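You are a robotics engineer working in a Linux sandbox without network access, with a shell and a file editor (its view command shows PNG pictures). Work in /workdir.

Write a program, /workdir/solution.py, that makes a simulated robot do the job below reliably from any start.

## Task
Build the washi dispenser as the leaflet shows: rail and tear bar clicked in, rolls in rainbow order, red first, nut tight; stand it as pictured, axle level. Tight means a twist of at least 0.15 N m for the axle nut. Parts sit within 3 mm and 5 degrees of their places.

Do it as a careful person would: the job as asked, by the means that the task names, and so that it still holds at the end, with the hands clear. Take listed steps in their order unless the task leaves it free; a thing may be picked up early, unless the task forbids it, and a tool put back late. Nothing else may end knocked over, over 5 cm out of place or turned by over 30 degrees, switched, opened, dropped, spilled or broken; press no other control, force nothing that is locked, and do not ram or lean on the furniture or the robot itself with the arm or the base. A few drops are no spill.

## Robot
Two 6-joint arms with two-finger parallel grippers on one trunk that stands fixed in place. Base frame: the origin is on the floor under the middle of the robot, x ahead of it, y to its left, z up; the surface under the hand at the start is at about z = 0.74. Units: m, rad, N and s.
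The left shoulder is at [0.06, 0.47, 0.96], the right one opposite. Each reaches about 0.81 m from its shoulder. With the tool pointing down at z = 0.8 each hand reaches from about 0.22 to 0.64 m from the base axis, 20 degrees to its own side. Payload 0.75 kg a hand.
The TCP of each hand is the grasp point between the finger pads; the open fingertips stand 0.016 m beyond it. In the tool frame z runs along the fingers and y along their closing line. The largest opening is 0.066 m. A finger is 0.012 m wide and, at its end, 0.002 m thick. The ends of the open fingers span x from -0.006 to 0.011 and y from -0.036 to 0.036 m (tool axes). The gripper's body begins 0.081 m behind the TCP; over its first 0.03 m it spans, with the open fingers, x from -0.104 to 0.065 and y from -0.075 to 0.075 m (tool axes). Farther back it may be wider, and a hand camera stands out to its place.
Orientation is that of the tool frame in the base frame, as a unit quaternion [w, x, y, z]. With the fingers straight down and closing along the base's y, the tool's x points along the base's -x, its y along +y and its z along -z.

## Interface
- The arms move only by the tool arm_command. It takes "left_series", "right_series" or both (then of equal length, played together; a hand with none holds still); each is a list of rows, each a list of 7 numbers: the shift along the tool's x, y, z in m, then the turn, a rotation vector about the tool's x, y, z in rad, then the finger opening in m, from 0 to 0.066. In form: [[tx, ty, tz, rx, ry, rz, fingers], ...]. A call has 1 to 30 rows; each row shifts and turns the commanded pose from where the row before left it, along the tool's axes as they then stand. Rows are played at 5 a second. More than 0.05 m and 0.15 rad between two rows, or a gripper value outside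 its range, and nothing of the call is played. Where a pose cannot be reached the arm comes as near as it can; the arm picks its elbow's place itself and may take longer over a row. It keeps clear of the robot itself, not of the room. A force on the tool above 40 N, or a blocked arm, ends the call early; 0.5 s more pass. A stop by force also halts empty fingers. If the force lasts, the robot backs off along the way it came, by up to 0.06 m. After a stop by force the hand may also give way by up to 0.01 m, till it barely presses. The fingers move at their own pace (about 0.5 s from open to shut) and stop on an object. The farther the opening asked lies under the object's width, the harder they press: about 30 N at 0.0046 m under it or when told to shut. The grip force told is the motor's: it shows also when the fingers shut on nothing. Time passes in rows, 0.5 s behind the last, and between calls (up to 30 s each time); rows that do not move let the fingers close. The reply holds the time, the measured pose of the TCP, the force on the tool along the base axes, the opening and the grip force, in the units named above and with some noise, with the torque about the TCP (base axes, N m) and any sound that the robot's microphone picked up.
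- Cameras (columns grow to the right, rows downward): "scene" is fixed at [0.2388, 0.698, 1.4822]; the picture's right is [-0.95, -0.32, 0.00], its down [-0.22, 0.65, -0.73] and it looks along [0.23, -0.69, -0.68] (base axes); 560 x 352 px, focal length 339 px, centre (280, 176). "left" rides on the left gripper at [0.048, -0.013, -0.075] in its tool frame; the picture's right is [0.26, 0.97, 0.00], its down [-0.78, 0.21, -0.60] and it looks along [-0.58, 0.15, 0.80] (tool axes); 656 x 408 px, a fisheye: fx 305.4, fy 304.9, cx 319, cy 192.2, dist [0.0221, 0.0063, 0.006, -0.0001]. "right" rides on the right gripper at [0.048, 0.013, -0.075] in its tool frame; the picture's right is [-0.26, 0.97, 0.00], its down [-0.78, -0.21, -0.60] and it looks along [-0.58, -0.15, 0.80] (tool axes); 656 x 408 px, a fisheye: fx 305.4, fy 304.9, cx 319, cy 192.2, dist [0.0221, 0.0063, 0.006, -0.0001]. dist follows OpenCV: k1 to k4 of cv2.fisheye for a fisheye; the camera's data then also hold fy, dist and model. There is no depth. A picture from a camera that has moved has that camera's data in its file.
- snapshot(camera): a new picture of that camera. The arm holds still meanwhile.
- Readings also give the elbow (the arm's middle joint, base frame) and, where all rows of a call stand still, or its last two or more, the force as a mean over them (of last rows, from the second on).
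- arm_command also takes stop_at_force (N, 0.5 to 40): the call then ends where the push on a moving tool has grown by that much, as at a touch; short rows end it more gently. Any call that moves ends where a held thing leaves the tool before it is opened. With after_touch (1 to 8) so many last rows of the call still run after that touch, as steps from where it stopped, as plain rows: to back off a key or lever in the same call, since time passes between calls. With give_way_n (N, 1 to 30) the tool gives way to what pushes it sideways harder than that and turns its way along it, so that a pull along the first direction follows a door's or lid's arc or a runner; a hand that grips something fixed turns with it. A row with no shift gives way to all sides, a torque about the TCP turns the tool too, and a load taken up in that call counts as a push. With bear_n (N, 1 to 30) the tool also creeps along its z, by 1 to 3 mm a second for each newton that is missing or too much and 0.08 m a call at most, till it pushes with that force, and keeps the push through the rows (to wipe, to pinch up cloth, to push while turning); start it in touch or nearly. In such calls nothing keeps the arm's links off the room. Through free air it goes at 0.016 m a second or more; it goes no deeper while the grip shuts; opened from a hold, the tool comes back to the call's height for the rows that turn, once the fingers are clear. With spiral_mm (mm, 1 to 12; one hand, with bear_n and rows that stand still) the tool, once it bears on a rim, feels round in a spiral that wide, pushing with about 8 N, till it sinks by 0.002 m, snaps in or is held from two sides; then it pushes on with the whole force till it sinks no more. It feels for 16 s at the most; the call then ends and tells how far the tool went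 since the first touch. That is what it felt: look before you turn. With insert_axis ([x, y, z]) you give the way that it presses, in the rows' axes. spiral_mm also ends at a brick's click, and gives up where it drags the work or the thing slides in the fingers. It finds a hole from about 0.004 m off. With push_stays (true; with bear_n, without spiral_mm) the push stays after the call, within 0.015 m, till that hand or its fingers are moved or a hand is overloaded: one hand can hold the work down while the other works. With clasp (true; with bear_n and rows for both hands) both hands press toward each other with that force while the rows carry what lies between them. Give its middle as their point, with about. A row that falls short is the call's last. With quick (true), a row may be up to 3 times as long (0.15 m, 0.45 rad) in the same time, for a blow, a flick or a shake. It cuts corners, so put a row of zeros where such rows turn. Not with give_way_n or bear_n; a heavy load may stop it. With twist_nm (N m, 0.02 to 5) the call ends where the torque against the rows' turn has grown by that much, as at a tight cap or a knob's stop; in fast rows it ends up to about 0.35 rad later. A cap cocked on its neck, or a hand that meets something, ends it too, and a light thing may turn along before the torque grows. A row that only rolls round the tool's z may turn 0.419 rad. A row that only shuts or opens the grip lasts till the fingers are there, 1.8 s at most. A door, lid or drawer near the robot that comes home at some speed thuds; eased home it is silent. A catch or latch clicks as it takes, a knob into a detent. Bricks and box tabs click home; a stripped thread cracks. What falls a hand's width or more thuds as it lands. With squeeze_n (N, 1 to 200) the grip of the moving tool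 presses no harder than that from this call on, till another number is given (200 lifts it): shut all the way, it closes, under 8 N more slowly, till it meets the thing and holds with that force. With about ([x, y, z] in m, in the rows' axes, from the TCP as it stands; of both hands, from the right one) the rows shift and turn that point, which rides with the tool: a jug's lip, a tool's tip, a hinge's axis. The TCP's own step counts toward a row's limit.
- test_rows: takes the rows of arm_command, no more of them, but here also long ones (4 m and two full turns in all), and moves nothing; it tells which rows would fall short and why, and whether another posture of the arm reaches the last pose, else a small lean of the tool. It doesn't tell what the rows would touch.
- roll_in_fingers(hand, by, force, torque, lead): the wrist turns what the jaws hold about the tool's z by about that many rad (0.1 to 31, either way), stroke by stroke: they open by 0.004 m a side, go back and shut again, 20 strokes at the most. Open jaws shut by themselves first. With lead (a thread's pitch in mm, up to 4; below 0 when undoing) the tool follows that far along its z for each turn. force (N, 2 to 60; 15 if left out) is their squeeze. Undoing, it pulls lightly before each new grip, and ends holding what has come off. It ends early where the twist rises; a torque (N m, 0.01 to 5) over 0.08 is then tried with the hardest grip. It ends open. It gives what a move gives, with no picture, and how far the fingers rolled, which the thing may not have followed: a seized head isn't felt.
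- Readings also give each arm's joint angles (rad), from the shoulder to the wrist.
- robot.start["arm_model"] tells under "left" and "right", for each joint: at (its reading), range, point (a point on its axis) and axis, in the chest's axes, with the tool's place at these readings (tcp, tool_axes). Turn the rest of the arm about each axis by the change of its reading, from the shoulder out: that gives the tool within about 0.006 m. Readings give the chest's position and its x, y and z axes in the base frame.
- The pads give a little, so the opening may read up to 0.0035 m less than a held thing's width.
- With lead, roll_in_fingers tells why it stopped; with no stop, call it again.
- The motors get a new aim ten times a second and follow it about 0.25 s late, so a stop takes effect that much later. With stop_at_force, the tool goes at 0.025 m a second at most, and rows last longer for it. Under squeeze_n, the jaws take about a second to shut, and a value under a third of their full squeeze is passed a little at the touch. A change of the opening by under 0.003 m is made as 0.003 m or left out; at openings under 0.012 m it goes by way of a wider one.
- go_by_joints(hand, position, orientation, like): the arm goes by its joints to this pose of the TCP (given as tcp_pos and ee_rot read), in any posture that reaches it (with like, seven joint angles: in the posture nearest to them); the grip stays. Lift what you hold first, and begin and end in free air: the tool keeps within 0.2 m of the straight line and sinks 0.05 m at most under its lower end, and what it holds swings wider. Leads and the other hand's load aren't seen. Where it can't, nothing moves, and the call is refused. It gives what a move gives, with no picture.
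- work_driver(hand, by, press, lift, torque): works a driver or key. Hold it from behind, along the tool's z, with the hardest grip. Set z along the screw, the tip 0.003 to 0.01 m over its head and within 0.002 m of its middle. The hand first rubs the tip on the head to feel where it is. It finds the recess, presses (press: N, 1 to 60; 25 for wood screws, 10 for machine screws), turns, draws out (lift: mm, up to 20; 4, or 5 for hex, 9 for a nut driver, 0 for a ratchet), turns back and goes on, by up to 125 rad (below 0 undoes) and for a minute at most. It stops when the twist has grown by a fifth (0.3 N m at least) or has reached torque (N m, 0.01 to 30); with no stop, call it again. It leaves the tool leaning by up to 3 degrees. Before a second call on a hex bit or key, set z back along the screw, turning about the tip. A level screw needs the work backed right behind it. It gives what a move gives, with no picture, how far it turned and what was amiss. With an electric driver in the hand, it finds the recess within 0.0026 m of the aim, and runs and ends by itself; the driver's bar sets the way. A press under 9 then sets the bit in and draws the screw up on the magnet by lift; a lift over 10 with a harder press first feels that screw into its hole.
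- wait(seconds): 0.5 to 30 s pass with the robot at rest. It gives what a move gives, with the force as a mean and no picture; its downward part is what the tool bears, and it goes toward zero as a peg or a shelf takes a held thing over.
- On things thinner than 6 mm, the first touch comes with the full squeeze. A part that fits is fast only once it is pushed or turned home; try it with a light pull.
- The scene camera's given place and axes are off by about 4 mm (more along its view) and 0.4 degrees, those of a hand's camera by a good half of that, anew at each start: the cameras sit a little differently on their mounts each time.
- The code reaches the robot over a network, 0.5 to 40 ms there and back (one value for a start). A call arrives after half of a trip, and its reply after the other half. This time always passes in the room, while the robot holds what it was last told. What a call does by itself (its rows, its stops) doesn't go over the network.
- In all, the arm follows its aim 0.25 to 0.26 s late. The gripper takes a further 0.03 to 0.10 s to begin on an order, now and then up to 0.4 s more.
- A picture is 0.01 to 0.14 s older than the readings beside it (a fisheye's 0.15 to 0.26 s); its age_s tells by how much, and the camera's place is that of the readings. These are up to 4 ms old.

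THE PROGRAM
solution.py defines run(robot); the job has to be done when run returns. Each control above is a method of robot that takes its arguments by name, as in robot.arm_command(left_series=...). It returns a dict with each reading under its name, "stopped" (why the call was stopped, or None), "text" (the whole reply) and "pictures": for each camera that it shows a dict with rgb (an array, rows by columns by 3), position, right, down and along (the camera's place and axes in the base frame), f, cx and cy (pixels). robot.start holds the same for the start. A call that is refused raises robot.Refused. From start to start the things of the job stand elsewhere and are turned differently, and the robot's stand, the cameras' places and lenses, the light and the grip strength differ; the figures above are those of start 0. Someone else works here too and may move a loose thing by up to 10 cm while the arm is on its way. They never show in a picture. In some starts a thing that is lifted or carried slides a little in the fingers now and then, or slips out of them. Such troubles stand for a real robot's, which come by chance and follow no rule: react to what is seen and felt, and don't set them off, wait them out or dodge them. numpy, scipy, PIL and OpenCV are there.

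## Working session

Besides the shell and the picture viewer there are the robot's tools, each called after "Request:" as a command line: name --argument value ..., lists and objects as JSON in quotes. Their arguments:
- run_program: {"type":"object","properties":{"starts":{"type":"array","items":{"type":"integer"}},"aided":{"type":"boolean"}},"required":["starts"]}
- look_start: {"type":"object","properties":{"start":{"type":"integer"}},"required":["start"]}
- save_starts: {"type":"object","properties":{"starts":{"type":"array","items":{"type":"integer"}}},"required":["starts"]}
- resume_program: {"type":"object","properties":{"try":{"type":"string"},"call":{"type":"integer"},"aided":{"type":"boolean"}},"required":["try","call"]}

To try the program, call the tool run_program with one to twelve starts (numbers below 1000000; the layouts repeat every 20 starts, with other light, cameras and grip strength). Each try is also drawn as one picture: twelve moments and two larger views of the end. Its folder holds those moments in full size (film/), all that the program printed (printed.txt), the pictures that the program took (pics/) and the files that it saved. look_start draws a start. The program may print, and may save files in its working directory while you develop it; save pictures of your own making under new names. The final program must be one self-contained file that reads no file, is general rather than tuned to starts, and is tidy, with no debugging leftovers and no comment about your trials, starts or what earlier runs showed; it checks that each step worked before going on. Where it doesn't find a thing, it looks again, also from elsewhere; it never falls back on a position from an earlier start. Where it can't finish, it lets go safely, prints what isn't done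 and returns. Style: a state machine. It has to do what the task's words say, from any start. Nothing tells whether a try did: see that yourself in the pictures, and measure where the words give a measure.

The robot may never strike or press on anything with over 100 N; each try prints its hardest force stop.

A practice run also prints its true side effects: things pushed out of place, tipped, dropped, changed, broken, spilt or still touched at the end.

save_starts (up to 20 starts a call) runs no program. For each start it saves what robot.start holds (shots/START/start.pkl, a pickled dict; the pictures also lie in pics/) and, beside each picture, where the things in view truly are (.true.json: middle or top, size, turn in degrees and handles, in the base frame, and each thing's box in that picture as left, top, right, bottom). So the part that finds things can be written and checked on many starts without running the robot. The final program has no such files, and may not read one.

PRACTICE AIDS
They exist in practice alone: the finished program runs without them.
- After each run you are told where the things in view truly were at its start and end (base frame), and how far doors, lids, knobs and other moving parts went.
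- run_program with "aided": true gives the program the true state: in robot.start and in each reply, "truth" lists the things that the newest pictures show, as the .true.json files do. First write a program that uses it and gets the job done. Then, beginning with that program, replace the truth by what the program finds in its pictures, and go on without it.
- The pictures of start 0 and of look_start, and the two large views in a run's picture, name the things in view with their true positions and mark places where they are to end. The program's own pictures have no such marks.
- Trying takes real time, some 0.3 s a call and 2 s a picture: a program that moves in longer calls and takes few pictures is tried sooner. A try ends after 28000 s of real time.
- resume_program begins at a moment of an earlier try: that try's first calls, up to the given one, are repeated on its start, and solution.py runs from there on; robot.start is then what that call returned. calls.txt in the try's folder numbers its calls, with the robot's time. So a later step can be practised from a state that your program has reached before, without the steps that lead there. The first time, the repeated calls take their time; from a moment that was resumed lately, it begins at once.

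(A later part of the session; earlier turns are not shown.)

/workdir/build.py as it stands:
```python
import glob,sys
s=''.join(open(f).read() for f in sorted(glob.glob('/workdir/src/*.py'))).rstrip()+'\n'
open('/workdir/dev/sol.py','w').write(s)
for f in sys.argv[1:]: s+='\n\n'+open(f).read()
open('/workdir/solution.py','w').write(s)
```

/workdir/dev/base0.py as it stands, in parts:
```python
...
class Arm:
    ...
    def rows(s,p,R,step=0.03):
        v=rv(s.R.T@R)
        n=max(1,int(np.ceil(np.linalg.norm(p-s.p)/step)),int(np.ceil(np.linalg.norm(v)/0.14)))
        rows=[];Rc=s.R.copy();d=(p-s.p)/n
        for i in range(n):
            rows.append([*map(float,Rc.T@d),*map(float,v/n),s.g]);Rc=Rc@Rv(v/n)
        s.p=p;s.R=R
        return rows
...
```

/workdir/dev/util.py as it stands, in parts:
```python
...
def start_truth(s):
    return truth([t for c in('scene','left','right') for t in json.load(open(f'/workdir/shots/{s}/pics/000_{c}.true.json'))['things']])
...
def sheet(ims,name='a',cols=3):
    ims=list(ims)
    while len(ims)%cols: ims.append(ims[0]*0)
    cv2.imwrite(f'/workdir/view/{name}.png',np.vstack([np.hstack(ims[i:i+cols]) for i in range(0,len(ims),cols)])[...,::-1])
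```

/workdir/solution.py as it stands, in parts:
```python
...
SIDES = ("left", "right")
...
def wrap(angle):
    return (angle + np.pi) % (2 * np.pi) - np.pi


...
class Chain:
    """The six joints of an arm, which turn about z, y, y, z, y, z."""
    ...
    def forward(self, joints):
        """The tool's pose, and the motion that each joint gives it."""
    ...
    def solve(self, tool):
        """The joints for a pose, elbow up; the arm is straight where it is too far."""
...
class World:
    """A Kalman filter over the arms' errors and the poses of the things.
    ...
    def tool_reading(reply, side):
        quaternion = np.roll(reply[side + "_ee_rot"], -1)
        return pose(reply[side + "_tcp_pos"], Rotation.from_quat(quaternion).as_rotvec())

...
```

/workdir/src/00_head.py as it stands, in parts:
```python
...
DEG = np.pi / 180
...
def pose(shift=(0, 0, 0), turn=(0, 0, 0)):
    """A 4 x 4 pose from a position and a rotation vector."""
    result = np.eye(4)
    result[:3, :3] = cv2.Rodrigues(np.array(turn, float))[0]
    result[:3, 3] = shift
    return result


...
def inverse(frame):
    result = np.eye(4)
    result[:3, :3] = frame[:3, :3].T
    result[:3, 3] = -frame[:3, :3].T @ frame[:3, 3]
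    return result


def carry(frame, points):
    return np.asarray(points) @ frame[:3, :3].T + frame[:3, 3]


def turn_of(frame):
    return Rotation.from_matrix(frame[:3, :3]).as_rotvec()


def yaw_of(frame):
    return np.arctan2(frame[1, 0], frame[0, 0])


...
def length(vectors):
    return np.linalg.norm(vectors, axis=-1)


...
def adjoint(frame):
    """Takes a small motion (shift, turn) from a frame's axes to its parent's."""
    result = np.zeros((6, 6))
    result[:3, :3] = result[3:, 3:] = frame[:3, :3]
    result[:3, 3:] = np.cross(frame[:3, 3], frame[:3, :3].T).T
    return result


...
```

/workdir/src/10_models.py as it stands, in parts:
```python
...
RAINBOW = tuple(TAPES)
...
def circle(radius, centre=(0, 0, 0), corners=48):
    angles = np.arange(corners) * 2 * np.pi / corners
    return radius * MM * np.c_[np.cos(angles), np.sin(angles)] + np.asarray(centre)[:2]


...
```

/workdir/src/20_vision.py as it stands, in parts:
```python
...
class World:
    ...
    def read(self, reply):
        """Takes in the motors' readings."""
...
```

View /workdir/start0/pics/000_scene.png

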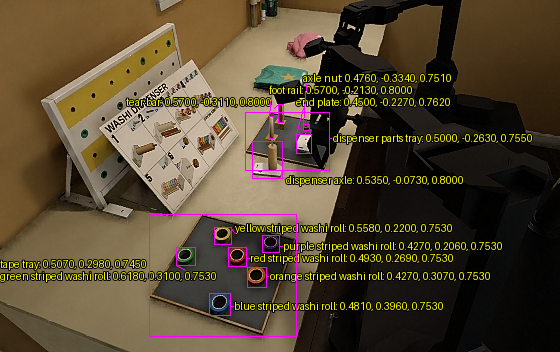

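```bash
cd /workdir && cat > dev/tab2.py <<'E'
from util import *
SL=np.array([.06,.47]);SR=np.array([.06,-.47])
for s in range(20):
    T=start_truth(s)
    def d(n,S): return length(T[n][:2,3]-S) if n in T else np.nan
    def p(n): return '(%.3f %.3f %4.0f)'%(*T[n][:2,3],yaw_of(T[n])/DEG) if n in T else '-'
    nut=carry(inverse(T['parts tray']),T['nut'][:3,3])*1000 if 'nut' in T else [np.nan]*3
    print(s,'ax',p('axle'),'L%.2f R%.2f'%(d('axle',SL),d('axle',SR)),'pt',p('parts tray'),'tt',p('tape tray'),'rail %.2f bar %.2f pl %.2f nut %.2f'%(d('foot rail',SR),d('tear bar',SR),d('end plate',SR),d('nut',SR)),'(%.0f %.0f)'%tuple(nut[:2]),'rolls %.2f-%.2f'%(np.nanmin([d(c,SL) for c in RAINBOW]),np.nanmax([d(c,SL) for c in RAINBOW])))
E
OMP_NUM_THREADS=1 python3 dev/tab2.py; python3 -c "
import pickle
st=pickle.load(open('shots/3/start.pkl','rb'));print([k for k in st]);print(st['arm_model']['right']);print(st['chest position'],st['chest axes'])"
```

```text
0 ax (0.520 -0.079 -170) L0.72 R0.60 pt (0.500 -0.263  -90) tt (0.507 0.298  -90) rail 0.57 bar 0.53 pl 0.45 nut 0.44 (71 -24) rolls 0.40-0.58
1 ax (0.382 -0.078  158) L0.64 R0.51 pt (0.435 -0.318  -94) tt (0.422 0.227  -92) rail 0.49 bar 0.45 pl 0.37 nut 0.45 (-39 27) rolls 0.29-0.56
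2 ax (0.558 0.023  -24) L0.67 R0.70 pt (0.434 -0.223  -86) tt (0.438 0.292 -102) rail 0.53 bar 0.49 pl 0.42 nut 0.29 (157 -110) rolls 0.30-0.53
3 ax (0.467 0.058  -21) L0.58 R0.67 pt (0.394 -0.211  -97) tt (0.401 0.261  -93) rail 0.51 bar 0.45 pl 0.41 nut 0.47 (65 106) rolls 0.35-0.47
4 ax (0.547 -0.038    6) L0.70 R0.65 pt (0.488 -0.303  -83) tt (0.492 0.205  -90) rail 0.54 bar 0.52 pl 0.42 nut 0.56 (110 113) rolls 0.41-0.59
5 ax (0.534 -0.063   83) L0.71 R0.62 pt (0.492 -0.302  -99) tt (0.468 0.149  -86) rail 0.55 bar 0.50 pl 0.43 nut 0.48 (14 29) rolls 0.47-0.63
6 ax (0.418 0.057   22) L0.55 R0.64 pt (0.374 -0.310  -91) tt (0.400 0.267  -95) rail 0.44 bar 0.40 pl 0.32 nut 0.37 (-113 -71) rolls 0.32-0.50
7 ax (0.298 -0.025  105) L0.55 R0.50 pt (0.389 -0.278  -90) tt (0.397 0.320  -84) rail 0.47 bar 0.42 pl 0.35 nut 0.44 (-86 17) rolls 0.23-0.49
8 ax (0.409 0.028   88) L0.56 R0.61 pt (0.439 -0.272  -96) tt (0.429 0.258  -83) rail 0.51 bar 0.47 pl 0.40 nut 0.50 (-104 11) rolls 0.32-0.53
9 ax (0.357 -0.031  -74) L0.58 R0.53 pt (0.397 -0.234  -97) tt (0.396 0.331  -97) rail 0.50 bar 0.44 pl 0.39 nut 0.52 (-34 111) rolls 0.28-0.46
10 ax (0.430 -0.029  -27) L0.62 R0.58 pt (0.405 -0.259  -91) tt (0.395 0.305  -90) rail 0.49 bar 0.44 pl 0.38 nut 0.35 (-46 -112) rolls 0.25-0.48
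11 ax (0.562 -0.042  -37) L0.72 R0.66 pt (0.491 -0.284  -95) tt (0.483 0.335  -91) rail 0.55 bar 0.51 pl 0.44 nut 0.49 (-5 26) rolls 0.36-0.53
12 ax (0.359 -0.045  -53) L0.60 R0.52 pt (0.449 -0.325  -95) tt (0.445 0.255  -90) rail 0.50 bar 0.46 pl 0.38 nut 0.42 (67 31) rolls 0.35-0.54
13 ax (0.357 -0.058  -35) L0.61 R0.51 pt (0.438 -0.269  -91) tt (0.433 0.223  -96) rail 0.51 bar 0.47 pl 0.40 nut 0.48 (13 60) rolls 0.35-0.59
14 ax (0.525 -0.042  -49) L0.69 R0.63 pt (0.436 -0.272  -97) tt (0.429 0.288  -98) rail 0.51 bar 0.46 pl 0.40 nut 0.41 (-103 -121) rolls 0.34-0.54
15 ax (0.416 0.018   21) L0.58 R0.60 pt (0.433 -0.272  -83) tt (0.424 0.257  -84) rail 0.51 bar 0.48 pl 0.39 nut 0.47 (-41 39) rolls 0.28-0.53
16 ax (0.278 0.062  136) L0.46 R0.58 pt (0.351 -0.265  -91) tt (0.344 0.299  -85) rail 0.44 bar 0.39 pl 0.33 nut 0.39 (89 86) rolls 0.25-0.43
17 ax (0.527 0.005  -92) L0.66 R0.67 pt (0.448 -0.262  -92) tt (0.413 0.251  -93) rail 0.53 bar 0.48 pl 0.41 nut 0.57 (-98 94) rolls 0.32-0.50
18 ax (0.525 -0.043 -131) L0.69 R0.63 pt (0.482 -0.290  -82) tt (0.478 0.283  -88) rail 0.54 bar 0.52 pl 0.42 nut 0.47 (107 26) rolls 0.41-0.53
19 ax (0.371 0.024 -115) L0.54 R0.58 pt (0.446 -0.237  -92) tt (0.458 0.289  -90) rail 0.54 bar 0.49 pl 0.42 nut 0.46 (99 58) rolls 0.37-0.58
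['stopped', 'text', 'clock', 'left_tcp_pos', 'left_ee_rot', 'left_force', 'left_wrist_torque', 'left_gripper_width', 'left_grip_force', 'left_joint angles', 'left_elbow', 'right_tcp_pos', 'right_ee_rot', 'right_force', 'right_wrist_torque', 'right_gripper_width', 'right_grip_force', 'right_joint angles', 'right_elbow', 'chest position', 'chest axes', 'pictures', 'arm_model']
{'at': [0.9334, 0.42254, 0.0, 1.04947, 0.00157, 1.69367, 0.92555], 'range': [[-3.05433, 3.05433], [-1.81514, 1.22173], [0.0, 0.0], [0.03491, 3.10669], [-3.05433, 3.05433], [-1.8326, 2.19911], [-3.05433, 3.05433]], 'point': [[0.06, -0.47, -0.0481], [0.06, -0.47, 0.0], [0.06, -0.47, 0.0], [0.1655, -0.3275, 0.2492], [0.2839, -0.1675, 0.269], [0.3432, -0.0876, 0.2788], [0.3415, -0.0895, 0.1741]], 'axis': [[0.0, 0.0, 1.0], [-0.8037, 0.5951, 0.0], [0.0, 0.0, 0.0], [-0.8037, 0.5951, 0.0], [0.5922, 0.7997, 0.0987], [-0.8038, 0.5949, 0.0015], [-0.0155, -0.0184, -0.9997]], 'slides': [False, False, False, False, False, False, False], 'tcp': [0.3401, -0.0912, 0.0791], 'tool_axes': [[-0.9999, -0.0072, 0.0148], [-0.0075, 0.9998, -0.0183], [-0.0147, -0.0184, -0.9997]]}
[0.0001, 0.0001, 0.96] [[1.0, 0.0, 0.0], [0.0, 1.0, 0.0], [0.0, 0.0, 1.0]]
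```

```bash
cd /workdir && ls runs/006_start13 && sed -n '/^def run/,$p' runs/006_start13/solution.py | head -40; cat > dev/kq.py <<'E'
from util import *
import matplotlib; matplotlib.use('Agg')
E
python3 -c "import matplotlib" ; cat > dev/kq.py <<'E'
from util import *
for s in (1,13,7):
  D=pickle.load(open(f'runs/005_start{s}/pics.pkl','rb'))
  for side in SIDES:
    ch=Chain([.06,.47 if side=='left' else -.47,.96]);E=[];TAU=[];Q=[];G=[]
    for p,R,o in D['log'][side]:
        if 'out of reach' in o['text']: break
        C=np.eye(4);C[:3,:3]=R;C[:3,3]=p
        T=World.tool_reading(o,side);q=ch.solve(T);qc=ch.solve(C)
        F=np.array(o.get(side+'_mean force',o[side+'_force']));M=np.array(o[side+'_wrist_torque'])
        S=ch.forward(q)[1]
        TAU.append(S.T@np.r_[F,M+np.cross(T[:3,3],F)]);E.append(wrap(q-qc));Q.append(q)
    E=np.array(E);TAU=np.array(TAU);Q=np.array(Q)
    print(s,side,len(E))
    for j in range(6):
        A=np.c_[E[:,j],np.ones(len(E))];c=np.linalg.lstsq(A,TAU[:,j],rcond=None)[0]
        d=np.diff(Q[:,j]);up=E[1:,j][d>.02]*1e3;dn=E[1:,j][d<-.02]*1e3
        print('  j%d k %.1f b %.2f res %.3f | up %.1f sd %.1f  dn %.1f sd %.1f'%(j+1,*c,np.std(TAU[:,j]-A@c),up.mean(),up.std(),dn.mean(),dn.std()))
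E
OMP_NUM_THREADS=1 python3 dev/kq.py 2>&1 | grep -v Warn
```

```text
calls.txt
film
film.png
pics
printed.txt
solution.py
def run(robot):
    A=Arm(robot,'right');L=Arm(robot,'left')
    L.move([0.3,0.35,1.0],DOWN)
    def rep(tag):
        o=A.last;print('%-10s'%tag,o['clock'],'err',np.round((np.array(o['right_tcp_pos'])-A.p)*1000,1),'dq',np.round((A.q()-A.ik(A.p,A.R))*1000),'F',o['right_force'],o['right_wrist_torque'])
    R=Rz(0.8)@DOWN;p=np.array([0.36,-0.05,0.92])
    def still(n): A.play([[0,0,0,0,0,0,A.g]]*n)
    A.move(p,R,still=0);rep('arrive')
    for i in range(5): still(1);rep('still1')
    for i in range(3): still(10);rep('still10')
    for i in range(3): A.last=robot.wait(seconds=2);rep('wait')
    A.move(p+[0,0,0.05],R,still=0);rep('up')
    for i in range(5): A.last=robot.wait(seconds=0.5);rep('wait')
    A.move(p,R,still=0,step=0.004);rep('slowdown')
    for i in range(3): still(3);rep('still3')
    for ax in range(3):
        for sg in (1,-1):
            for i in range(6):
                d=np.zeros(3);d[ax]=sg*0.001;A.move(A.p+d,R,still=1);rep('step%d %d'%(ax,sg))
1 left 22
  j1 k 31.6 b -0.07 res 0.245 | up -2.6 sd 1.8  dn 5.1 sd 1.2
  j2 k 2.8 b 0.22 res 0.527 | up -5.3 sd 3.8  dn 10.5 sd 2.3
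  j3 k 157.6 b 0.25 res 1.025 | up -8.7 sd 2.7  dn 7.6 sd 5.8
  j4 k 5.3 b 0.05 res 0.152 | up -9.6 sd 2.7  dn -5.0 sd 3.8
  j5 k 23.6 b 0.12 res 1.092 | up 1.3 sd 4.4  dn 1.7 sd 4.1
  j6 k 8.7 b -0.03 res 0.044 | up -3.1 sd 2.7  dn 10.8 sd 5.1
1 right 52
  j1 k 24.4 b 0.05 res 0.169 | up -5.1 sd 3.3  dn 1.9 sd 2.8
  j2 k 3.5 b 0.17 res 0.555 | up -6.4 sd 3.5  dn 10.1 sd 7.9
  j3 k 163.5 b 0.46 res 0.906 | up -8.9 sd 3.1  dn 5.1 sd 4.9
  j4 k -2.2 b 0.01 res 0.104 | up 2.2 sd 6.6  dn 3.9 sd 5.3
  j5 k -59.4 b 0.13 res 1.012 | up -0.3 sd 4.1  dn 3.7 sd 3.5
  j6 k 7.4 b 0.01 res 0.043 | up -8.4 sd 5.0  dn 4.6 sd 3.9
13 left 22
  j1 k 42.1 b -0.12 res 0.172 | up 0.1 sd 2.2  dn 3.9 sd 3.1
  j2 k 7.8 b 0.20 res 0.431 | up -8.6 sd 4.5  dn 8.6 sd 4.6
  j3 k 106.3 b -0.33 res 1.191 | up -3.2 sd 4.6  dn 11.0 sd 7.4
  j4 k 9.8 b 0.10 res 0.114 | up -9.0 sd 3.9  dn -6.4 sd 4.7
  j5 k 9.4 b 0.12 res 1.008 | up -3.7 sd 6.0  dn 0.2 sd 3.8
  j6 k 6.8 b -0.03 res 0.052 | up 1.1 sd 4.6  dn 9.4 sd 6.8
13 right 52
  j1 k 24.4 b 0.00 res 0.200 | up -5.1 sd 4.1  dn 3.2 sd 2.5
  j2 k 3.2 b 0.20 res 0.632 | up -3.0 sd 5.1  dn 14.0 sd 8.1
  j3 k 115.3 b 0.69 res 1.408 | up -11.9 sd 5.1  dn 2.3 sd 9.2
  j4 k 2.3 b -0.00 res 0.119 | up 1.8 sd 7.2  dn 4.1 sd 6.2
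  j5 k 16.2 b -0.03 res 1.182 | up 2.9 sd 6.2  dn 5.2 sd 6.5
  j6 k 5.4 b 0.02 res 0.054 | up -7.2 sd 5.8  dn 2.6 sd 5.1
7 left 22
  j1 k 16.5 b -0.08 res 0.154 | up -3.6 sd 3.8  dn 6.2 sd 3.6
  j2 k -10.2 b 0.14 res 0.399 | up -5.9 sd 3.6  dn 5.1 sd 6.1
  j3 k 114.9 b 0.07 res 1.022 | up -7.2 sd 4.5  dn 8.7 sd 6.8
  j4 k 2.2 b 0.00 res 0.119 | up -11.1 sd 3.9  dn -5.1 sd 4.0
  j5 k 50.1 b 0.17 res 0.786 | up -1.5 sd 6.0  dn 0.4 sd 4.5
  j6 k 5.1 b -0.03 res 0.044 | up 0.5 sd 4.4  dn 12.3 sd 7.1
7 right 24
  j1 k 32.7 b -0.03 res 0.181 | up -1.0 sd 2.2  dn 4.7 sd 2.2
  j2 k 16.8 b 0.09 res 0.694 | up -10.0 sd 5.7  dn 12.0 sd 3.2
  j3 k 79.2 b -0.13 res 1.487 | up -3.7 sd 5.3  dn 8.8 sd 7.5
  j4 k -4.7 b 0.00 res 0.104 | up -5.1 sd 4.0  dn -2.6 sd 3.7
  j5 k 11.3 b -0.11 res 1.153 | up 0.0 sd 5.9  dn 2.1 sd 5.9
  j6 k 6.7 b 0.01 res 0.051 | up -5.3 sd 6.1  dn 5.2 sd 4.6Traceback (most recent call last):
  File "<string>", line 1, in <module>
    import matplotlib
ModuleNotFoundError: No module named 'matplotlib'
```

```bash
cd /workdir && cut -c1-130 runs/006_start13/printed.txt | head -60; cat > dev/kq.py <<'E'
from util import *
for s in (1,13,7):
  D=pickle.load(open(f'runs/005_start{s}/pics.pkl','rb'))
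  for side in SIDES:
    ch=Chain([.06,.47 if side=='left' else -.47,.96]);rows={'full':[],'pos':[],'3':[]};FF=[]
    for p,R,o in D['log'][side]:
        if 'out of reach' in o['text']: break
        C=np.eye(4);C[:3,:3]=R;C[:3,3]=p
        T=World.tool_reading(o,side);q=ch.solve(T);qc=ch.solve(C)
        F=np.array(o.get(side+'_mean force',o[side+'_force']));M=np.array(o[side+'_wrist_torque'])
        J=adjoint(pose(-T[:3,3]))@ch.forward(q)[1];e=wrap(q-qc)
        for k,P in(('full',np.linalg.inv(J.T)[:3]),('pos',np.linalg.pinv(J[:3].T)),('3',np.c_[np.linalg.inv(J[:3,:3].T),np.zeros((3,3))])):
            rows[k].append(np.c_[P*e,P])
        FF.append(F)
    for k in rows:
        A=np.vstack(rows[k]);b=np.ravel(FF);c=np.linalg.lstsq(A,b,rcond=None)[0]
        print(s,side,k,c[:6].round(1),'res %.2f of %.2f'%(np.std(b-A@c),b.std()))
E
OMP_NUM_THREADS=1 python3 dev/kq.py 2>&1 | grep -v Warn
```

```text
arrive     4.8 err [ 0.5 -2.4 -0.1] dq [-3.  1. -0. -3.  8.  8.] F [-5.5, -7.6, -1.2] [0.06, -0.02, -0.04]
still1     5.5 err [ 0.8 -1.9 -0.1] dq [-3.  4. -5. -3. 10.  6.] F [-5.6, -8.0, -1.0] [0.0, -0.03, -0.09]
still1     6.3 err [ 1.1 -1.6  0. ] dq [-3.  4. -5. -3. 10.  6.] F [-5.1, -7.7, -0.7] [0.05, -0.03, -0.05]
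still1     7.0 err [ 1.1 -1.5  0. ] dq [-3.  4. -7. -3. 10.  6.] F [-5.4, -7.3, -1.5] [0.07, -0.01, -0.06]
still1     7.8 err [ 1.1 -1.4  0.1] dq [-2.  4. -7. -3. 11.  6.] F [-4.5, -7.3, -1.3] [0.04, 0.0, -0.1]
still1     8.5 err [ 1.5 -0.2 -0.2] dq [-2.  4. -7. -3.  4.  6.] F [0.7, 0.7, 0.9] [-0.05, 0.04, -0.04]
still10    11.0 err [ 1.3 -0.2 -0.5] dq [-2.  4. -5. -3.  4.  6.] F [-0.2, 0.4, 1.2] [-0.08, 0.06, -0.08]
still10    13.6 err [ 1.1 -0.2 -0.7] dq [-2.  4. -5. -3.  4.  6.] F [-0.6, 0.6, 0.5] [-0.08, 0.06, -0.07]
still10    16.1 err [ 1.2 -0.4 -0.6] dq [-2.  4. -5. -3.  4.  6.] F [0.3, -0.1, 0.7] [-0.03, 0.02, -0.07]
wait       18.6 err [ 1.1 -0.4 -0.8] dq [-2.  4. -5. -3.  4.  6.] F [-0.1, -0.8, 1.1] [-0.07, 0.06, -0.06]
wait       21.2 err [ 0.9 -0.5 -1. ] dq [-2.  4. -5. -3.  4.  4.] F [-2.0, -2.3, -0.3] [0.03, -0.04, -0.05]
wait       23.7 err [ 0.8 -0.4 -0.9] dq [-2.  6. -5. -3.  4.  4.] F [-1.9, -2.3, -0.4] [0.1, -0.02, -0.03]
up         24.6 err [  0.3  -1.2 -14.9] dq [-2. 27.  4. -3.  0.  4.] F [-0.4, -0.5, -2.9] [0.07, -0.02, -0.07]
wait       25.7 err [  0.3  -1.3 -13.4] dq [-2. 27.  1. -3.  5.  4.] F [0.2, -0.7, -3.5] [0.07, -0.06, -0.08]
wait       26.7 err [  0.4  -1.2 -13. ] dq [-2. 27. -1. -3.  5.  4.] F [0.0, -0.3, -2.6] [0.08, -0.03, -0.09]
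wait       27.7 err [  0.4  -1.  -12.5] dq [-2. 25. -1. -3.  5.  4.] F [-1.4, -1.0, -3.3] [0.07, -0.04, -0.05]
wait       28.8 err [  0.4  -0.9 -12.1] dq [-2. 25. -3. -3.  5.  4.] F [-0.3, 0.2, -2.3] [0.05, -0.06, -0.05]
wait       29.8 err [  0.4  -0.6 -11.9] dq [-2. 25. -3. -3.  5.  4.] F [0.1, 1.3, -2.7] [0.0, -0.01, -0.05]
slowdown   32.9 err [1.4 1.  4.3] dq [  0.   1. -13.  -3.  10.   4.] F [1.1, 2.6, 1.8] [-0.07, 0.06, 0.0]
still3     34.1 err [1.3 0.9 3.9] dq [  0.   1. -13.  -3.  10.   4.] F [1.3, 1.5, 1.8] [-0.05, 0.07, -0.06]
still3     35.2 err [1.3 0.7 3.7] dq [  0.   1. -12.  -3.  10.   4.] F [1.3, 2.0, 1.8] [-0.04, 0.02, -0.04]
still3     36.3 err [1.2 0.6 3.4] dq [  0.   1. -12.  -3.  10.   3.] F [1.1, 1.0, 1.6] [-0.07, 0.06, -0.04]
step0 1    37.3 err [0.2 0.6 3.3] dq [ 2. -1. -8. -3.  8.  5.] F [0.5, 0.1, 1.2] [-0.04, 0.04, -0.03]
step0 1    38.2 err [-1.   0.6  1.6] dq [ 4. -1. -4. -3.  7.  7.] F [-4.5, -5.2, -0.3] [0.01, -0.01, -0.08]
step0 1    39.1 err [-2.2  0.4  0.4] dq [ 5.  1. -1. -3.  5.  6.] F [-6.1, -7.1, -0.7] [0.03, -0.06, -0.03]
step0 1    40.1 err [-2.9  0.8  0.3] dq [ 7.  1. -1. -3.  6.  6.] F [-7.2, -7.5, -1.7] [0.04, -0.04, -0.07]
step0 1    41.0 err [-3.2  0.4  0.1] dq [ 6. -2.  3. -3.  4.  5.] F [-5.8, -6.8, -0.8] [0.06, -0.07, -0.1]
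step0 1    42.0 err [-2.9  0.7 -0.1] dq [ 7.  1.  1. -3.  6.  6.] F [-5.8, -8.0, -1.4] [0.04, -0.01, -0.06]
step0 -1   42.9 err [-1.8  0.7 -0.1] dq [ 5.  3. -4. -3.  8.  2.] F [-4.9, -5.7, -1.2] [0.04, -0.06, -0.05]
step0 -1   43.9 err [-0.6  0.8 -0.1] dq [ 4.  6. -8. -3.  8.  1.] F [-1.1, -1.0, 1.0] [-0.06, 0.05, 0.02]
step0 -1   44.8 err [ 0.5  1.  -0.2] dq [  2.   8. -12.  -3.   9.  -1.] F [0.1, 0.8, 0.9] [-0.09, 0.05, 0.03]
step0 -1   45.7 err [ 2.   1.2 -0.2] dq [  1.  10. -16.  -3.   7.  -2.] F [3.0, 4.0, 1.6] [-0.07, 0.06, 0.01]
step0 -1   46.7 err [ 2.9  1.1 -0.3] dq [ -1.  13. -18.  -3.   9.  -4.] F [3.0, 4.0, 0.7] [0.02, 0.0, 0.04]
step0 -1   47.6 err [ 3.1  0.6 -1.3] dq [ -3.  15. -19.  -3.  11.  -4.] F [4.1, 3.9, 1.1] [-0.04, 0.06, 0.09]
step1 1    48.5 err [ 3.  -0.4 -1.4] dq [ -4.  12. -14.  -3.   8.  -4.] F [-0.4, -1.6, -0.3] [0.07, -0.07, 0.1]
step1 1    49.5 err [ 2.  -1.  -1.5] dq [-4.  8. -8. -3.  8. -3.] F [-2.0, -3.2, -0.2] [0.06, -0.02, 0.1]
step1 1    50.4 err [ 1.8 -2.1 -1.4] dq [-5.  5. -3. -3.  5. -4.] F [-2.8, -4.4, -1.2] [0.07, -0.03, 0.06]
step1 1    51.4 err [ 1.7 -3.1 -1.1] dq [-6.  2.  1. -3.  7. -5.] F [-5.9, -7.4, -1.2] [0.06, -0.04, 0.06]
step1 1    52.3 err [ 2.3 -2.6  0.2] dq [-5.  1. -4. -3.  7. -4.] F [-5.2, -7.9, -1.9] [0.04, -0.03, 0.05]
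step1 1    53.2 err [ 2.1 -3.2 -0.1] dq [-6.  0.  2. -3.  7. -5.] F [-5.6, -8.4, -1.7] [0.02, -0.03, 0.07]
step1 -1   54.2 err [ 2.  -2.2  0. ] dq [-5.  3. -5. -3.  9. -4.] F [-4.7, -8.5, -2.5] [0.05, -0.05, 0.06]
step1 -1   55.1 err [ 2.  -1.1  0. ] dq [ -4.   7. -11.  -3.  12.  -3.] F [-0.8, -0.6, -0.4] [-0.06, 0.07, 0.05]
step1 -1   56.1 err [ 2.3  0.  -0.2] dq [ -3.  10. -17.  -3.  14.  -2.] F [0.0, 0.6, 1.5] [-0.08, 0.06, -0.04]
step1 -1   57.0 err [ 2.5  1.3 -0.6] dq [ -2.  13. -22.  -3.  12.  -1.] F [3.4, 4.6, 2.0] [-0.05, 0.06, 0.04]
step1 -1   57.9 err [ 1.8  1.5 -2.6] dq [ -1.  17. -19.  -3.  10.   0.] F [4.0, 5.7, 1.0] [-0.09, 0.05, 0.0]
step1 -1   58.9 err [ 1.   1.6 -4.6] dq [  0.  20. -17.  -3.  10.   1.] F [4.1, 5.7, 0.2] [-0.04, -0.01, -0.02]
step2 1    59.8 err [ 1.   1.5 -5.6] dq [  0.  21. -15.  -3.   7.   1.] F [4.4, 6.8, -0.1] [-0.01, -0.02, -0.07]
step2 1    60.8 err [ 0.8  1.1 -6.6] dq [  0.  19. -13.  -3.   5.   1.] F [4.3, 6.0, -0.2] [0.06, -0.05, -0.02]
step2 1    61.7 err [ 0.6  0.9 -7.5] dq [  0.  20. -11.  -3.   4.   1.] F [4.8, 6.5, -1.0] [0.07, -0.05, 0.0]
step2 1    62.6 err [-0.1  0.  -8.2] dq [ 0. 21. -8. -3.  6.  1.] F [1.5, 1.7, -0.8] [0.05, 0.0, 0.04]
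step2 1    63.6 err [-0.4 -0.5 -8.9] dq [ 0. 21. -6. -3.  7.  1.] F [0.9, 1.1, -1.4] [0.0, 0.0, -0.02]
step2 1    64.5 err [-0.6 -0.9 -9.8] dq [ 0. 22. -4. -3.  7.  1.] F [1.4, 3.5, -1.8] [0.06, -0.01, -0.02]
step2 -1   65.5 err [-0.5 -0.8 -8.5] dq [ 0. 21. -6. -3. 10.  1.] F [0.7, 1.9, -2.7] [0.04, -0.03, -0.05]
step2 -1   66.4 err [-0.5 -0.8 -7.3] dq [  0.  21. -10.  -3.  13.   1.] F [1.0, 1.1, -2.2] [-0.05, 0.02, -0.04]
step2 -1   67.3 err [ 0.2  0.2 -6.1] dq [  0.  19. -11.  -3.   9.   1.] F [3.2, 4.1, 0.1] [-0.03, 0.03, -0.04]
step2 -1   68.3 err [ 0.6  0.7 -5.1] dq [  0.  18. -13.  -3.   9.   1.] F [5.2, 6.0, 0.4] [-0.09, 0.05, -0.05]
step2 -1   69.2 err [ 0.6  0.6 -4.2] dq [  0.  18. -15.  -3.  10.   1.] F [2.6, 4.4, 0.1] [-0.06, 0.01, -0.02]
step2 -1   70.2 err [ 0.8  0.9 -3.2] dq [  0.  17. -17.  -3.  11.   1.] F [2.4, 5.1, 0.9] [-0.07, 0.05, 0.04]
1 left full [  23.5   96.2   74.6   51.4 -108.8    7. ] res 1.54 of 3.43
1 left pos [ 39.5  88.6 243.9  26.1 283.9  -0. ] res 1.33 of 3.43
1 left 3 [ 37.3  56.  101.4   0.    0.   -0. ] res 2.13 of 3.43
1 right full [ 23.3  75.9  72.8  -6.1 -85.1   4.6] res 1.42 of 3.25
1 right pos [ 16.2  81.3 258.1 -19.6 145.6   0. ] res 1.76 of 3.25
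1 right 3 [ 25.   56.2 106.2  -0.    0.    0. ] res 1.89 of 3.25
13 left full [ 16.3 102.9  36.9   4.  -45.4   2.7] res 1.89 of 3.24
13 left pos [ 51.5  79.6 229.3  32.1 291.5  -0. ] res 1.55 of 3.24
13 left 3 [34.4 69.8 56.5  0.   0.   0. ] res 2.35 of 3.24
13 right full [ 25.5  81.8  39.2 -30.5 -97.2 -19.9] res 2.40 of 3.65
13 right pos [ -5.9  88.9 227.3 -14.2 242.3   0. ] res 2.17 of 3.65
13 right 3 [26.2 64.1 49.8 -0.  -0.   0. ] res 2.89 of 3.65
7 left full [ 15.   92.1  51.5  -7.4 -50.3   1.9] res 1.47 of 2.70
7 left pos [ 12.7  49.2 166.1  18.3 155.9   0. ] res 1.47 of 2.70
7 left 3 [17.3 35.2 71.4  0.   0.   0. ] res 1.96 of 2.70
7 right full [ 20.8 109.3  42.9 440.6 -64.1   1.1] res 2.06 of 3.58
7 right pos [ 44.1  88.3 154.9 -12.3 151.5   0. ] res 2.59 of 3.58
7 right 3 [38.6 86.7 40.8  0.   0.  -0. ] res 2.75 of 3.58
```

```bash
cd /workdir && cat > dev/e1.py <<'E'
import pickle
np.set_printoptions(precision=1,suppress=True,linewidth=200)
DOWN=np.diag([-1.,1,-1,1])
class Two:
    def __init__(s,robot):
        s.r=robot;s.W=World(robot.start);s.aim={k:World.tool_reading(robot.start,k) for k in SIDES};s.log=[];s.g=0.066
    def play(s,poses,tag,**kw):
        ser={}
        for k,ps in poses.items():
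            rows=[]
            for P in ps:
                d=inverse(s.aim[k])@P;rows.append([*map(float,d[:3,3]),*map(float,turn_of(d)),s.g]);s.aim[k]=P
            ser[k+'_series']=rows
        o=s.r.arm_command(**ser,**kw);s.W.read(o)
        extra=[l for l in o['text'].split('\n') if not l.startswith(('left_','right_','clock','chest'))]
        if extra or o['stopped']: print('  !!',tag,extra,o['stopped'])
        s.log.append((tag,o['clock'],{k:(s.W.chains[k].solve(s.aim[k]),s.W.joints[k],o[k+'_force'],o[k+'_wrist_torque'],o[k+'_tcp_pos']) for k in SIDES}))
        return o
    def joints(s,qs,n,tag,still=0):
        out={}
        for k,q in qs.items():
            c=s.W.chains[k];q0=c.solve(s.aim[k]);out[k]=[c.forward(q0+(q-q0)*min(1,i/n))[0] for i in range(1,n+1+still)]
        return s.play(out,tag)
def run(robot):
    A=Two(robot);W=A.W
    q={'left':W.chains['left'].solve(pose([.33,.25,.92],-.5*Z)@DOWN),'right':W.chains['right'].solve(pose([.36,-.05,.93],.8*Z)@DOWN)}
    A.joints(q,12,'arrive')
    for i in range(14): A.joints(q,1,'still')
    d=0
    for sg,n in((1,12),(-1,24),(1,24)):
        for i in range(n):
            d+=sg*.0025;A.joints({k:q[k]+d*np.array([1,1,-1,1,1,1]) for k in SIDES},1,'step',1)
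    for i in range(20): A.joints({k:q[k]+d*np.array([1,1,-1,1,1,1]) for k in SIDES},2,'still')
    pickle.dump(A.log,open('log.pkl','wb'))
E
python3 build.py dev/e1.py
```

```text
(no output)
```

Request:
run_program --starts '[13,6]' --aided true

```text
start 13: the program ran to its end; ended at 89 s after 95 calls; force stops 0; side effects: none; picture: runs/008_start13/film.png
truly, at the start (base frame, m): dispenser axle middle [0.342, -0.051, 0.8], turned -35.0 degrees; red striped washi roll middle [0.529, 0.199, 0.753], turned -175.0 degrees; orange striped washi roll middle [0.315, 0.161, 0.753], turned 168.0 degrees; yellow striped washi roll middle [0.531, 0.119, 0.753], turned -53.0 degrees; green striped washi roll middle [0.34, 0.265, 0.753], turned 59.0 degrees; blue striped washi roll middle [0.434, 0.316, 0.753], turned -22.0 degrees; purple striped washi roll middle [0.394, 0.152, 0.753], turned 155.0 degrees; end plate middle [0.389, -0.232, 0.762], turned -91.0 degrees; tear bar middle [0.507, -0.32, 0.8], turned -91.0 degrees; foot rail middle [0.51, -0.221, 0.8], turned -91.0 degrees; axle nut middle [0.498, -0.283, 0.751], turned -132.0 degrees; tape tray middle [0.433, 0.223, 0.745], turned -96.0 degrees; dispenser parts tray middle [0.438, -0.269, 0.755], turned -91.0 degrees
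truly, at the end (base frame, m): dispenser axle middle [0.342, -0.051, 0.8], turned -35.0 degrees; red striped washi roll middle [0.529, 0.199, 0.753], turned -175.0 degrees; orange striped washi roll middle [0.315, 0.161, 0.753], turned 168.0 degrees; yellow striped washi roll middle [0.531, 0.119, 0.753], turned -53.0 degrees; green striped washi roll middle [0.34, 0.265, 0.753], turned 59.0 degrees; blue striped washi roll middle [0.434, 0.316, 0.753], turned -22.0 degrees; purple striped washi roll middle [0.394, 0.152, 0.753], turned 155.0 degrees; end plate middle [0.389, -0.232, 0.762], turned -91.0 degrees; tear bar middle [0.507, -0.32, 0.8], turned -91.0 degrees; foot rail middle [0.51, -0.221, 0.8], turned -91.0 degrees; axle nut middle [0.498, -0.283, 0.751], turned -132.0 degrees; tape tray middle [0.433, 0.223, 0.745], turned -96.0 degrees; dispenser parts tray middle [0.438, -0.269, 0.755], turned -91.0 degrees; dispenser leaflet middle [0.729, -0.081, 0.873], turned -89.0 degrees
t joints allow a turn about the tool's z of: [2.793, -3.142]"] None
  !! still ["left joints allow a turn about the tool's z of: [3.142, -2.793]", "right joints allow a turn about the tool's z of: [2.793, -3.142]"] None
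  !! still ["left joints allow a turn about the tool's z of: [3.142, -2.793]", "right joints allow a turn about the tool's z of: [2.793, -3.142]"] None
  !! still ["left joints allow a turn about the tool's z of: [3.142, -2.793]", "right joints allow a turn about the tool's z of: [2.793, -3.142]"] None
  !! still ["left joints allow a turn about the tool's z of: [3.142, -2.793]", "right joints allow a turn about the tool's z of: [2.793, -3.142]"] None
  !! still ["left joints allow a turn about the tool's z of: [3.142, -2.793]", "right joints allow a turn about the tool's z of: [2.793, -3.142]"] None
  !! still ["left joints allow a turn about the tool's z of: [3.142, -2.793]", "right joints allow a turn about the tool's z of: [2.793, -3.142]"] None
  !! still ["left joints allow a turn about the tool's z of: [3.142, -2.793]", "right joints allow a turn about the tool's z of: [2.793, -3.142]"] None
  !! still ["left joints allow a turn about the tool's z of: [3.142, -2.793]", "right joints allow a turn about the tool's z of: [2.793, -3.142]"] None
  !! still ["left joints allow a turn about the tool's z of: [3.142, -2.793]", "right joints allow a turn about the tool's z of: [2.793, -3.142]"] None
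  !! still ["left joints allow a turn about the tool's z of: [3.142, -2.793]", "right joints allow a turn about the tool's z of: [2.793, -3.142]"] None
  !! still ["left joints allow a turn about the tool's z of: [3.142, -2.793]", "right joints allow a turn about the tool's z of: [2.793, -3.142]"] None
  !! still ["left joints allow a turn about the tool's z of: [3.142, -2.793]", "right joints allow a turn about the tool's z of: [2.793, -3.142]"] None
  !! still ["left joints allow a turn about the tool's z of: [3.142, -2.793]", "right joints allow a turn about the tool's z of: [2.793, -3.142]"] None
  !! still ["left joints allow a turn about the tool's z of: [3.142, -2.793]", "right joints allow a turn about the tool's z of: [2.793, -3.142]"] None
  !! still ["left joints allow a turn about the tool's z of: [3.142, -2.793]", "right joints allow a turn about the tool's z of: [2.793, -3.142]"] None
  !! still ["left joints allow a turn about the tool's z of: [3.142, -2.793]", "right joints allow a turn about the tool's z of: [2.793, -3.142]"] None

start 6: the program ran to its end; ended at 87 s after 95 calls; force stops 0; side effects: none; picture: runs/008_start6/film.png
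truly, at the start (base frame, m): dispenser axle middle [0.404, 0.048, 0.8], turned 22.0 degrees; red striped washi roll middle [0.45, 0.263, 0.753], turned 85.0 degrees; orange striped washi roll middle [0.366, 0.284, 0.753], turned -108.0 degrees; yellow striped washi roll middle [0.48, 0.194, 0.753], turned -24.0 degrees; green striped washi roll middle [0.357, 0.348, 0.753], turned 85.0 degrees; blue striped washi roll middle [0.513, 0.351, 0.753], turned 100.0 degrees; purple striped washi roll middle [0.289, 0.195, 0.753], turned -139.0 degrees; end plate middle [0.325, -0.273, 0.762], turned -91.0 degrees; tear bar middle [0.443, -0.362, 0.8], turned -91.0 degrees; foot rail middle [0.445, -0.261, 0.8], turned -91.0 degrees; axle nut middle [0.305, -0.196, 0.751], turned -148.0 degrees; tape tray middle [0.4, 0.267, 0.745], turned -95.0 degrees; dispenser parts tray middle [0.374, -0.31, 0.755], turned -91.0 degrees; dispenser leaflet middle [0.681, -0.022, 0.873], turned -95.0 degrees
truly, at the end (base frame, m): dispenser axle middle [0.404, 0.048, 0.8], turned 22.0 degrees; red striped washi roll middle [0.45, 0.263, 0.753], turned 85.0 degrees; orange striped washi roll middle [0.366, 0.284, 0.753], turned -108.0 degrees; yellow striped washi roll middle [0.48, 0.194, 0.753], turned -24.0 degrees; green striped washi roll middle [0.357, 0.348, 0.753], turned 85.0 degrees; blue striped washi roll middle [0.513, 0.351, 0.753], turned 100.0 degrees; purple striped washi roll middle [0.289, 0.195, 0.753], turned -139.0 degrees; end plate middle [0.325, -0.273, 0.762], turned -91.0 degrees; tear bar middle [0.443, -0.362, 0.8], turned -91.0 degrees; foot rail middle [0.445, -0.261, 0.8], turned -91.0 degrees; axle nut middle [0.305, -0.196, 0.751], turned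 -148.0 degrees; tape tray middle [0.4, 0.267, 0.745], turned -95.0 degrees; dispenser parts tray middle [0.374, -0.31, 0.755], turned -91.0 degrees; dispenser leaflet middle [0.681, -0.022, 0.873], turned -95.0 degrees
t joints allow a turn about the tool's z of: [2.793, -3.142]"] None
  !! still ["left joints allow a turn about the tool's z of: [3.142, -2.793]", "right joints allow a turn about the tool's z of: [2.793, -3.142]"] None
  !! still ["left joints allow a turn about the tool's z of: [3.142, -2.793]", "right joints allow a turn about the tool's z of: [2.793, -3.142]"] None
  !! still ["left joints allow a turn about the tool's z of: [3.142, -2.793]", "right joints allow a turn about the tool's z of: [2.793, -3.142]"] None
  !! still ["left joints allow a turn about the tool's z of: [3.142, -2.793]", "right joints allow a turn about the tool's z of: [2.793, -3.142]"] None
  !! still ["left joints allow a turn about the tool's z of: [3.142, -2.793]", "right joints allow a turn about the tool's z of: [2.793, -3.142]"] None
  !! still ["left joints allow a turn about the tool's z of: [3.142, -2.793]", "right joints allow a turn about the tool's z of: [2.793, -3.142]"] None
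  !! still ["left joints allow a turn about the tool's z of: [3.142, -2.793]", "right joints allow a turn about the tool's z of: [2.793, -3.142]"] None
  !! still ["left joints allow a turn about the tool's z of: [3.142, -2.793]", "right joints allow a turn about the tool's z of: [2.793, -3.142]"] None
  !! still ["left joints allow a turn about the tool's z of: [3.142, -2.793]", "right joints allow a turn about the tool's z of: [2.793, -3.142]"] None
  !! still ["left joints allow a turn about the tool's z of: [3.142, -2.793]", "right joints allow a turn about the tool's z of: [2.793, -3.142]"] None
  !! still ["left joints allow a turn about the tool's z of: [3.142, -2.793]", "right joints allow a turn about the tool's z of: [2.793, -3.142]"] None
  !! still ["left joints allow a turn about the tool's z of: [3.142, -2.793]", "right joints allow a turn about the tool's z of: [2.793, -3.142]"] None
  !! still ["left joints allow a turn about the tool's z of: [3.142, -2.793]", "right joints allow a turn about the tool's z of: [2.793, -3.142]"] None
  !! still ["left joints allow a turn about the tool's z of: [3.142, -2.793]", "right joints allow a turn about the tool's z of: [2.793, -3.142]"] None
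  !! still ["left joints allow a turn about the tool's z of: [3.142, -2.793]", "right joints allow a turn about the tool's z of: [2.793, -3.142]"] None
  !! still ["left joints allow a turn about the tool's z of: [3.142, -2.793]", "right joints allow a turn about the tool's z of: [2.793, -3.142]"] None
```

```bash
cd /workdir && cat >> dev/util.py <<'E'
def plot(series,name='a',w=1100,h=150,cols=1):
    """series: list of (title,[curves]) ; curve = y or (x,y)"""
    ims=[];C=[(255,60,60),(0,160,0),(60,60,255),(200,150,0),(200,0,200),(0,170,170)]
    for title,curves in series:
        im=np.full((h,w,3),255,np.uint8);cs=[(np.arange(len(c)),np.array(c)) if not isinstance(c,tuple) else tuple(map(np.array,c)) for c in curves]
        x0,x1=min(c[0].min() for c in cs),max(c[0].max() for c in cs);y0,y1=min(c[1].min() for c in cs),max(c[1].max() for c in cs)+1e-9
        f=lambda x,y:np.c_[40+(x-x0)/(x1-x0+1e-9)*(w-50),h-8-(y-y0)/(y1-y0)*(h-16)].astype(np.int32)
        if y0<0<y1: cv2.polylines(im,[f(np.array([x0,x1]),np.zeros(2))],False,(200,200,200))
        for c,col in zip(cs,C*5):
            P=f(*c);cv2.polylines(im,[P],False,col,1,cv2.LINE_AA)
            for p in P: cv2.circle(im,tuple(map(int,p)),1,col,-1)
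        cv2.putText(im,'%.1f  %s'%(y1,title),(0,12),0,.4,(0,0,0));cv2.putText(im,'%.1f'%y0,(0,h-4),0,.4,(0,0,0));cv2.putText(im,'%.1f..%.1f'%(x0,x1),(w-110,h-4),0,.4,(0,0,0));im[-1]=0;ims.append(im)
    sheet(ims,name,cols)
E
cat > dev/a.py <<'E'
from util import *
S=[]
L=[pickle.load(open(f'runs/008_start{s}/log.pkl','rb')) for s in(13,6)]
for j in range(6):
    S.append(('j%d q-qc'%(j+1),[[1000*wrap(l[2][k][1][j]-l[2][k][0][j]) for l in log] for log in L for k in SIDES]))
    S.append(('j%d q'%(j+1),[[1000*wrap(l[2][k][1][j]-log[0][2][k][0][j]) for l in log] for log in L for k in SIDES]))
plot(S,w=650,h=150,cols=2)
E
python3 dev/a.py
```

```text
(no output)
```

View /workdir/view/a.png

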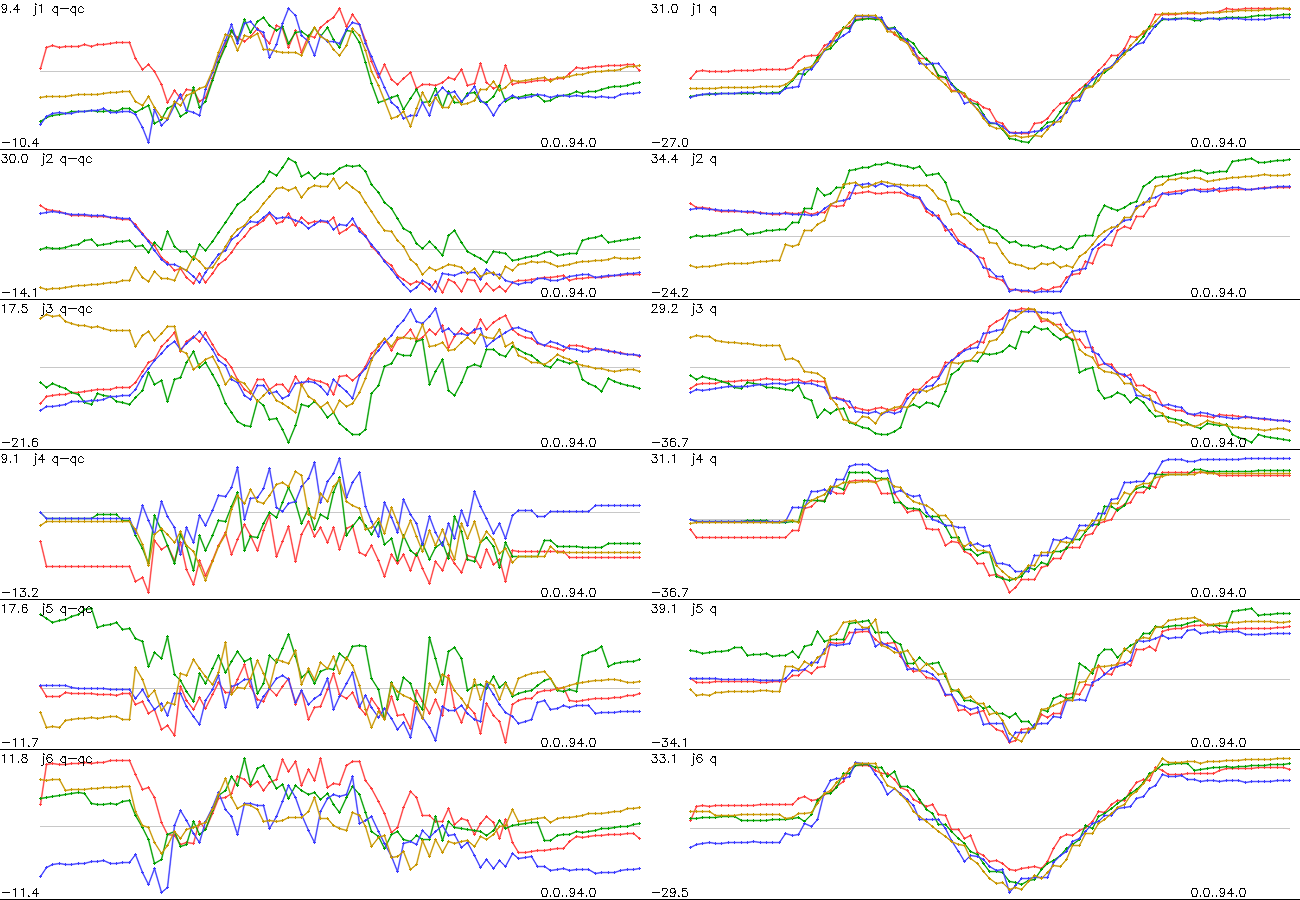

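```bash
cd /workdir && grep -n "pkl\|open(" runs/005_start1/solution.py | cut -c1-200; head -5 runs/008_start6/calls.txt | cut -c1-200; python3 -c "
import pickle
D=pickle.load(open('runs/005_start1/pics.pkl','rb'));print(D['log']['right'][3][2]['text']);print(list(D['T'].values())[0]); print({k:v for k,v in D['pics'][0]['pic'].items() if k!='rgb'})"; sed -n '/^def run/,$p' runs/007_start16/solution.py | head -40
```

```text
93:    pickle.dump(dict(pics=pics,T=T,log={'right':A.log,'left':L.log}),open('pics.pkl','wb'))
1 3.0 s arm_command
2 3.7 s arm_command
3 4.4 s arm_command
4 5.1 s arm_command
5 5.8 s arm_command
clock: 11.2
left_tcp_pos: [0.3003, 0.3481, 0.9996]
left_ee_rot: [0.0, -0.002, 1.0, -0.003]
left_force: [4.0, -2.5, 1.4]
left_mean force: [3.81, -2.87, 1.74]
left_wrist_torque: [0.06, 0.06, 0.06]
left_gripper_width: 0.066
left_grip_force: 0.2
left_joint angles: [0.466, -0.272, 0.0, 2.065, 0.005, 1.349, 0.466]
left_elbow: [0.039, 0.4811, 1.2649]
right_tcp_pos: [0.3499, -0.0099, 0.8855]
right_ee_rot: [0.0, 0.476, 0.879, 0.001]
right_force: [-5.4, -8.5, -0.6]
right_mean force: [-4.87, -7.11, -0.04]
right_wrist_torque: [0.08, -0.01, 0.04]
right_gripper_width: 0.066
right_grip_force: 0.1
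right_joint angles: [1.009, 0.752, 0.0, 0.997, 0.0, 1.393, 2.002]
right_elbow: [0.1922, -0.26, 1.1379]
right joints allow a turn about the tool's z of: [1.047, -5.061]
chest position: [-0.0, -0.0002, 0.96]
chest axes: [[1.0, 0.0, 0.0], [0.0, 1.0, 0.0], [0.0, 0.0, 1.0]]
{'name': 'dispenser axle', 'centre': [0.398, -0.081, 0.8], 'size': [0.092, 0.056, 0.121], 'yaw': 158.0, 'tilt': 0, 'foot_top_z': [0.74, 0.861]}
{'position': array([ 0.4288, -0.0249,  0.9729]), 'right': array([ 0.8849, -0.4635, -0.0466]), 'down': array([-0.4026, -0.8112,  0.4241]), 'along': array([-0.2344, -0.3566, -0.9044]), 'f': 305.4, 'cx': 319.0, 'cy': 192.2, 'fy': 304.9, 'dist': array([ 0.0221,  0.0063,  0.006 , -0.0001]), 'model': 'fisheye', 'age_s': 0.221}
def run(robot):
    A=Arm(robot,'right');L=Arm(robot,'left')
    pics=[]
    def snap(arm,tag):
        pic=robot.snapshot(camera=arm.side)['pictures'][arm.side]
        pics.append(dict(side=arm.side,pic=pic,q=arm.q(),tag=tag,g=arm.last[arm.side+'_gripper_width'],o={k:v for k,v in arm.last.items() if k not in('pictures','truth')}))
    L.move([0.3,0.35,1.0],DOWN)
    A.move([0.42,-0.05,0.95],Ry(-0.7)@DOWN)
    for g in (0.066,0.056,0.044,0.028,0.012,0.004):
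        A.move([0.50,0.0,0.82],Ry(-0.5)@DOWN,g,still=4);snap(A,'finger')
    A.move([0.42,-0.05,0.95],Ry(-0.7)@DOWN,0.066)
    A.move([0.3,-0.35,1.0],DOWN)
    L.move([0.42,0.1,0.95],Ry(-0.7)@DOWN)
    for g in (0.066,0.056,0.044,0.028,0.012,0.004):
        L.move([0.50,0.05,0.82],Ry(-0.5)@DOWN,g,still=4);snap(L,'finger')
    L.move([0.42,0.1,0.95],Ry(-0.7)@DOWN,0.066)
    L.move([0.30,0.13,1.0],Rz(-1.2)@Ry(-1.3)@DOWN,0.066)
    for yaw,g in ((0.37,0.066),(1.94,0.066),(1.94,0.024),(-1.2,0.066)):
        L.last=A.move([0.37,-0.06,0.93],Rz(yaw)@DOWN,g,still=3);snap(L,'side')
    pickle.dump(dict(pics=pics),open('pics.pkl','wb'))
    print([p['g'] for p in pics])
    print(robot.test_rows(right_series=[[0.3,0,0,0,0,0,0.066],[0,0,0,0,0,-3,0.066]]))
    print(robot.test_rows(right_series=[[0.01,0,0,0,0,0,0.066]])['text'])
```

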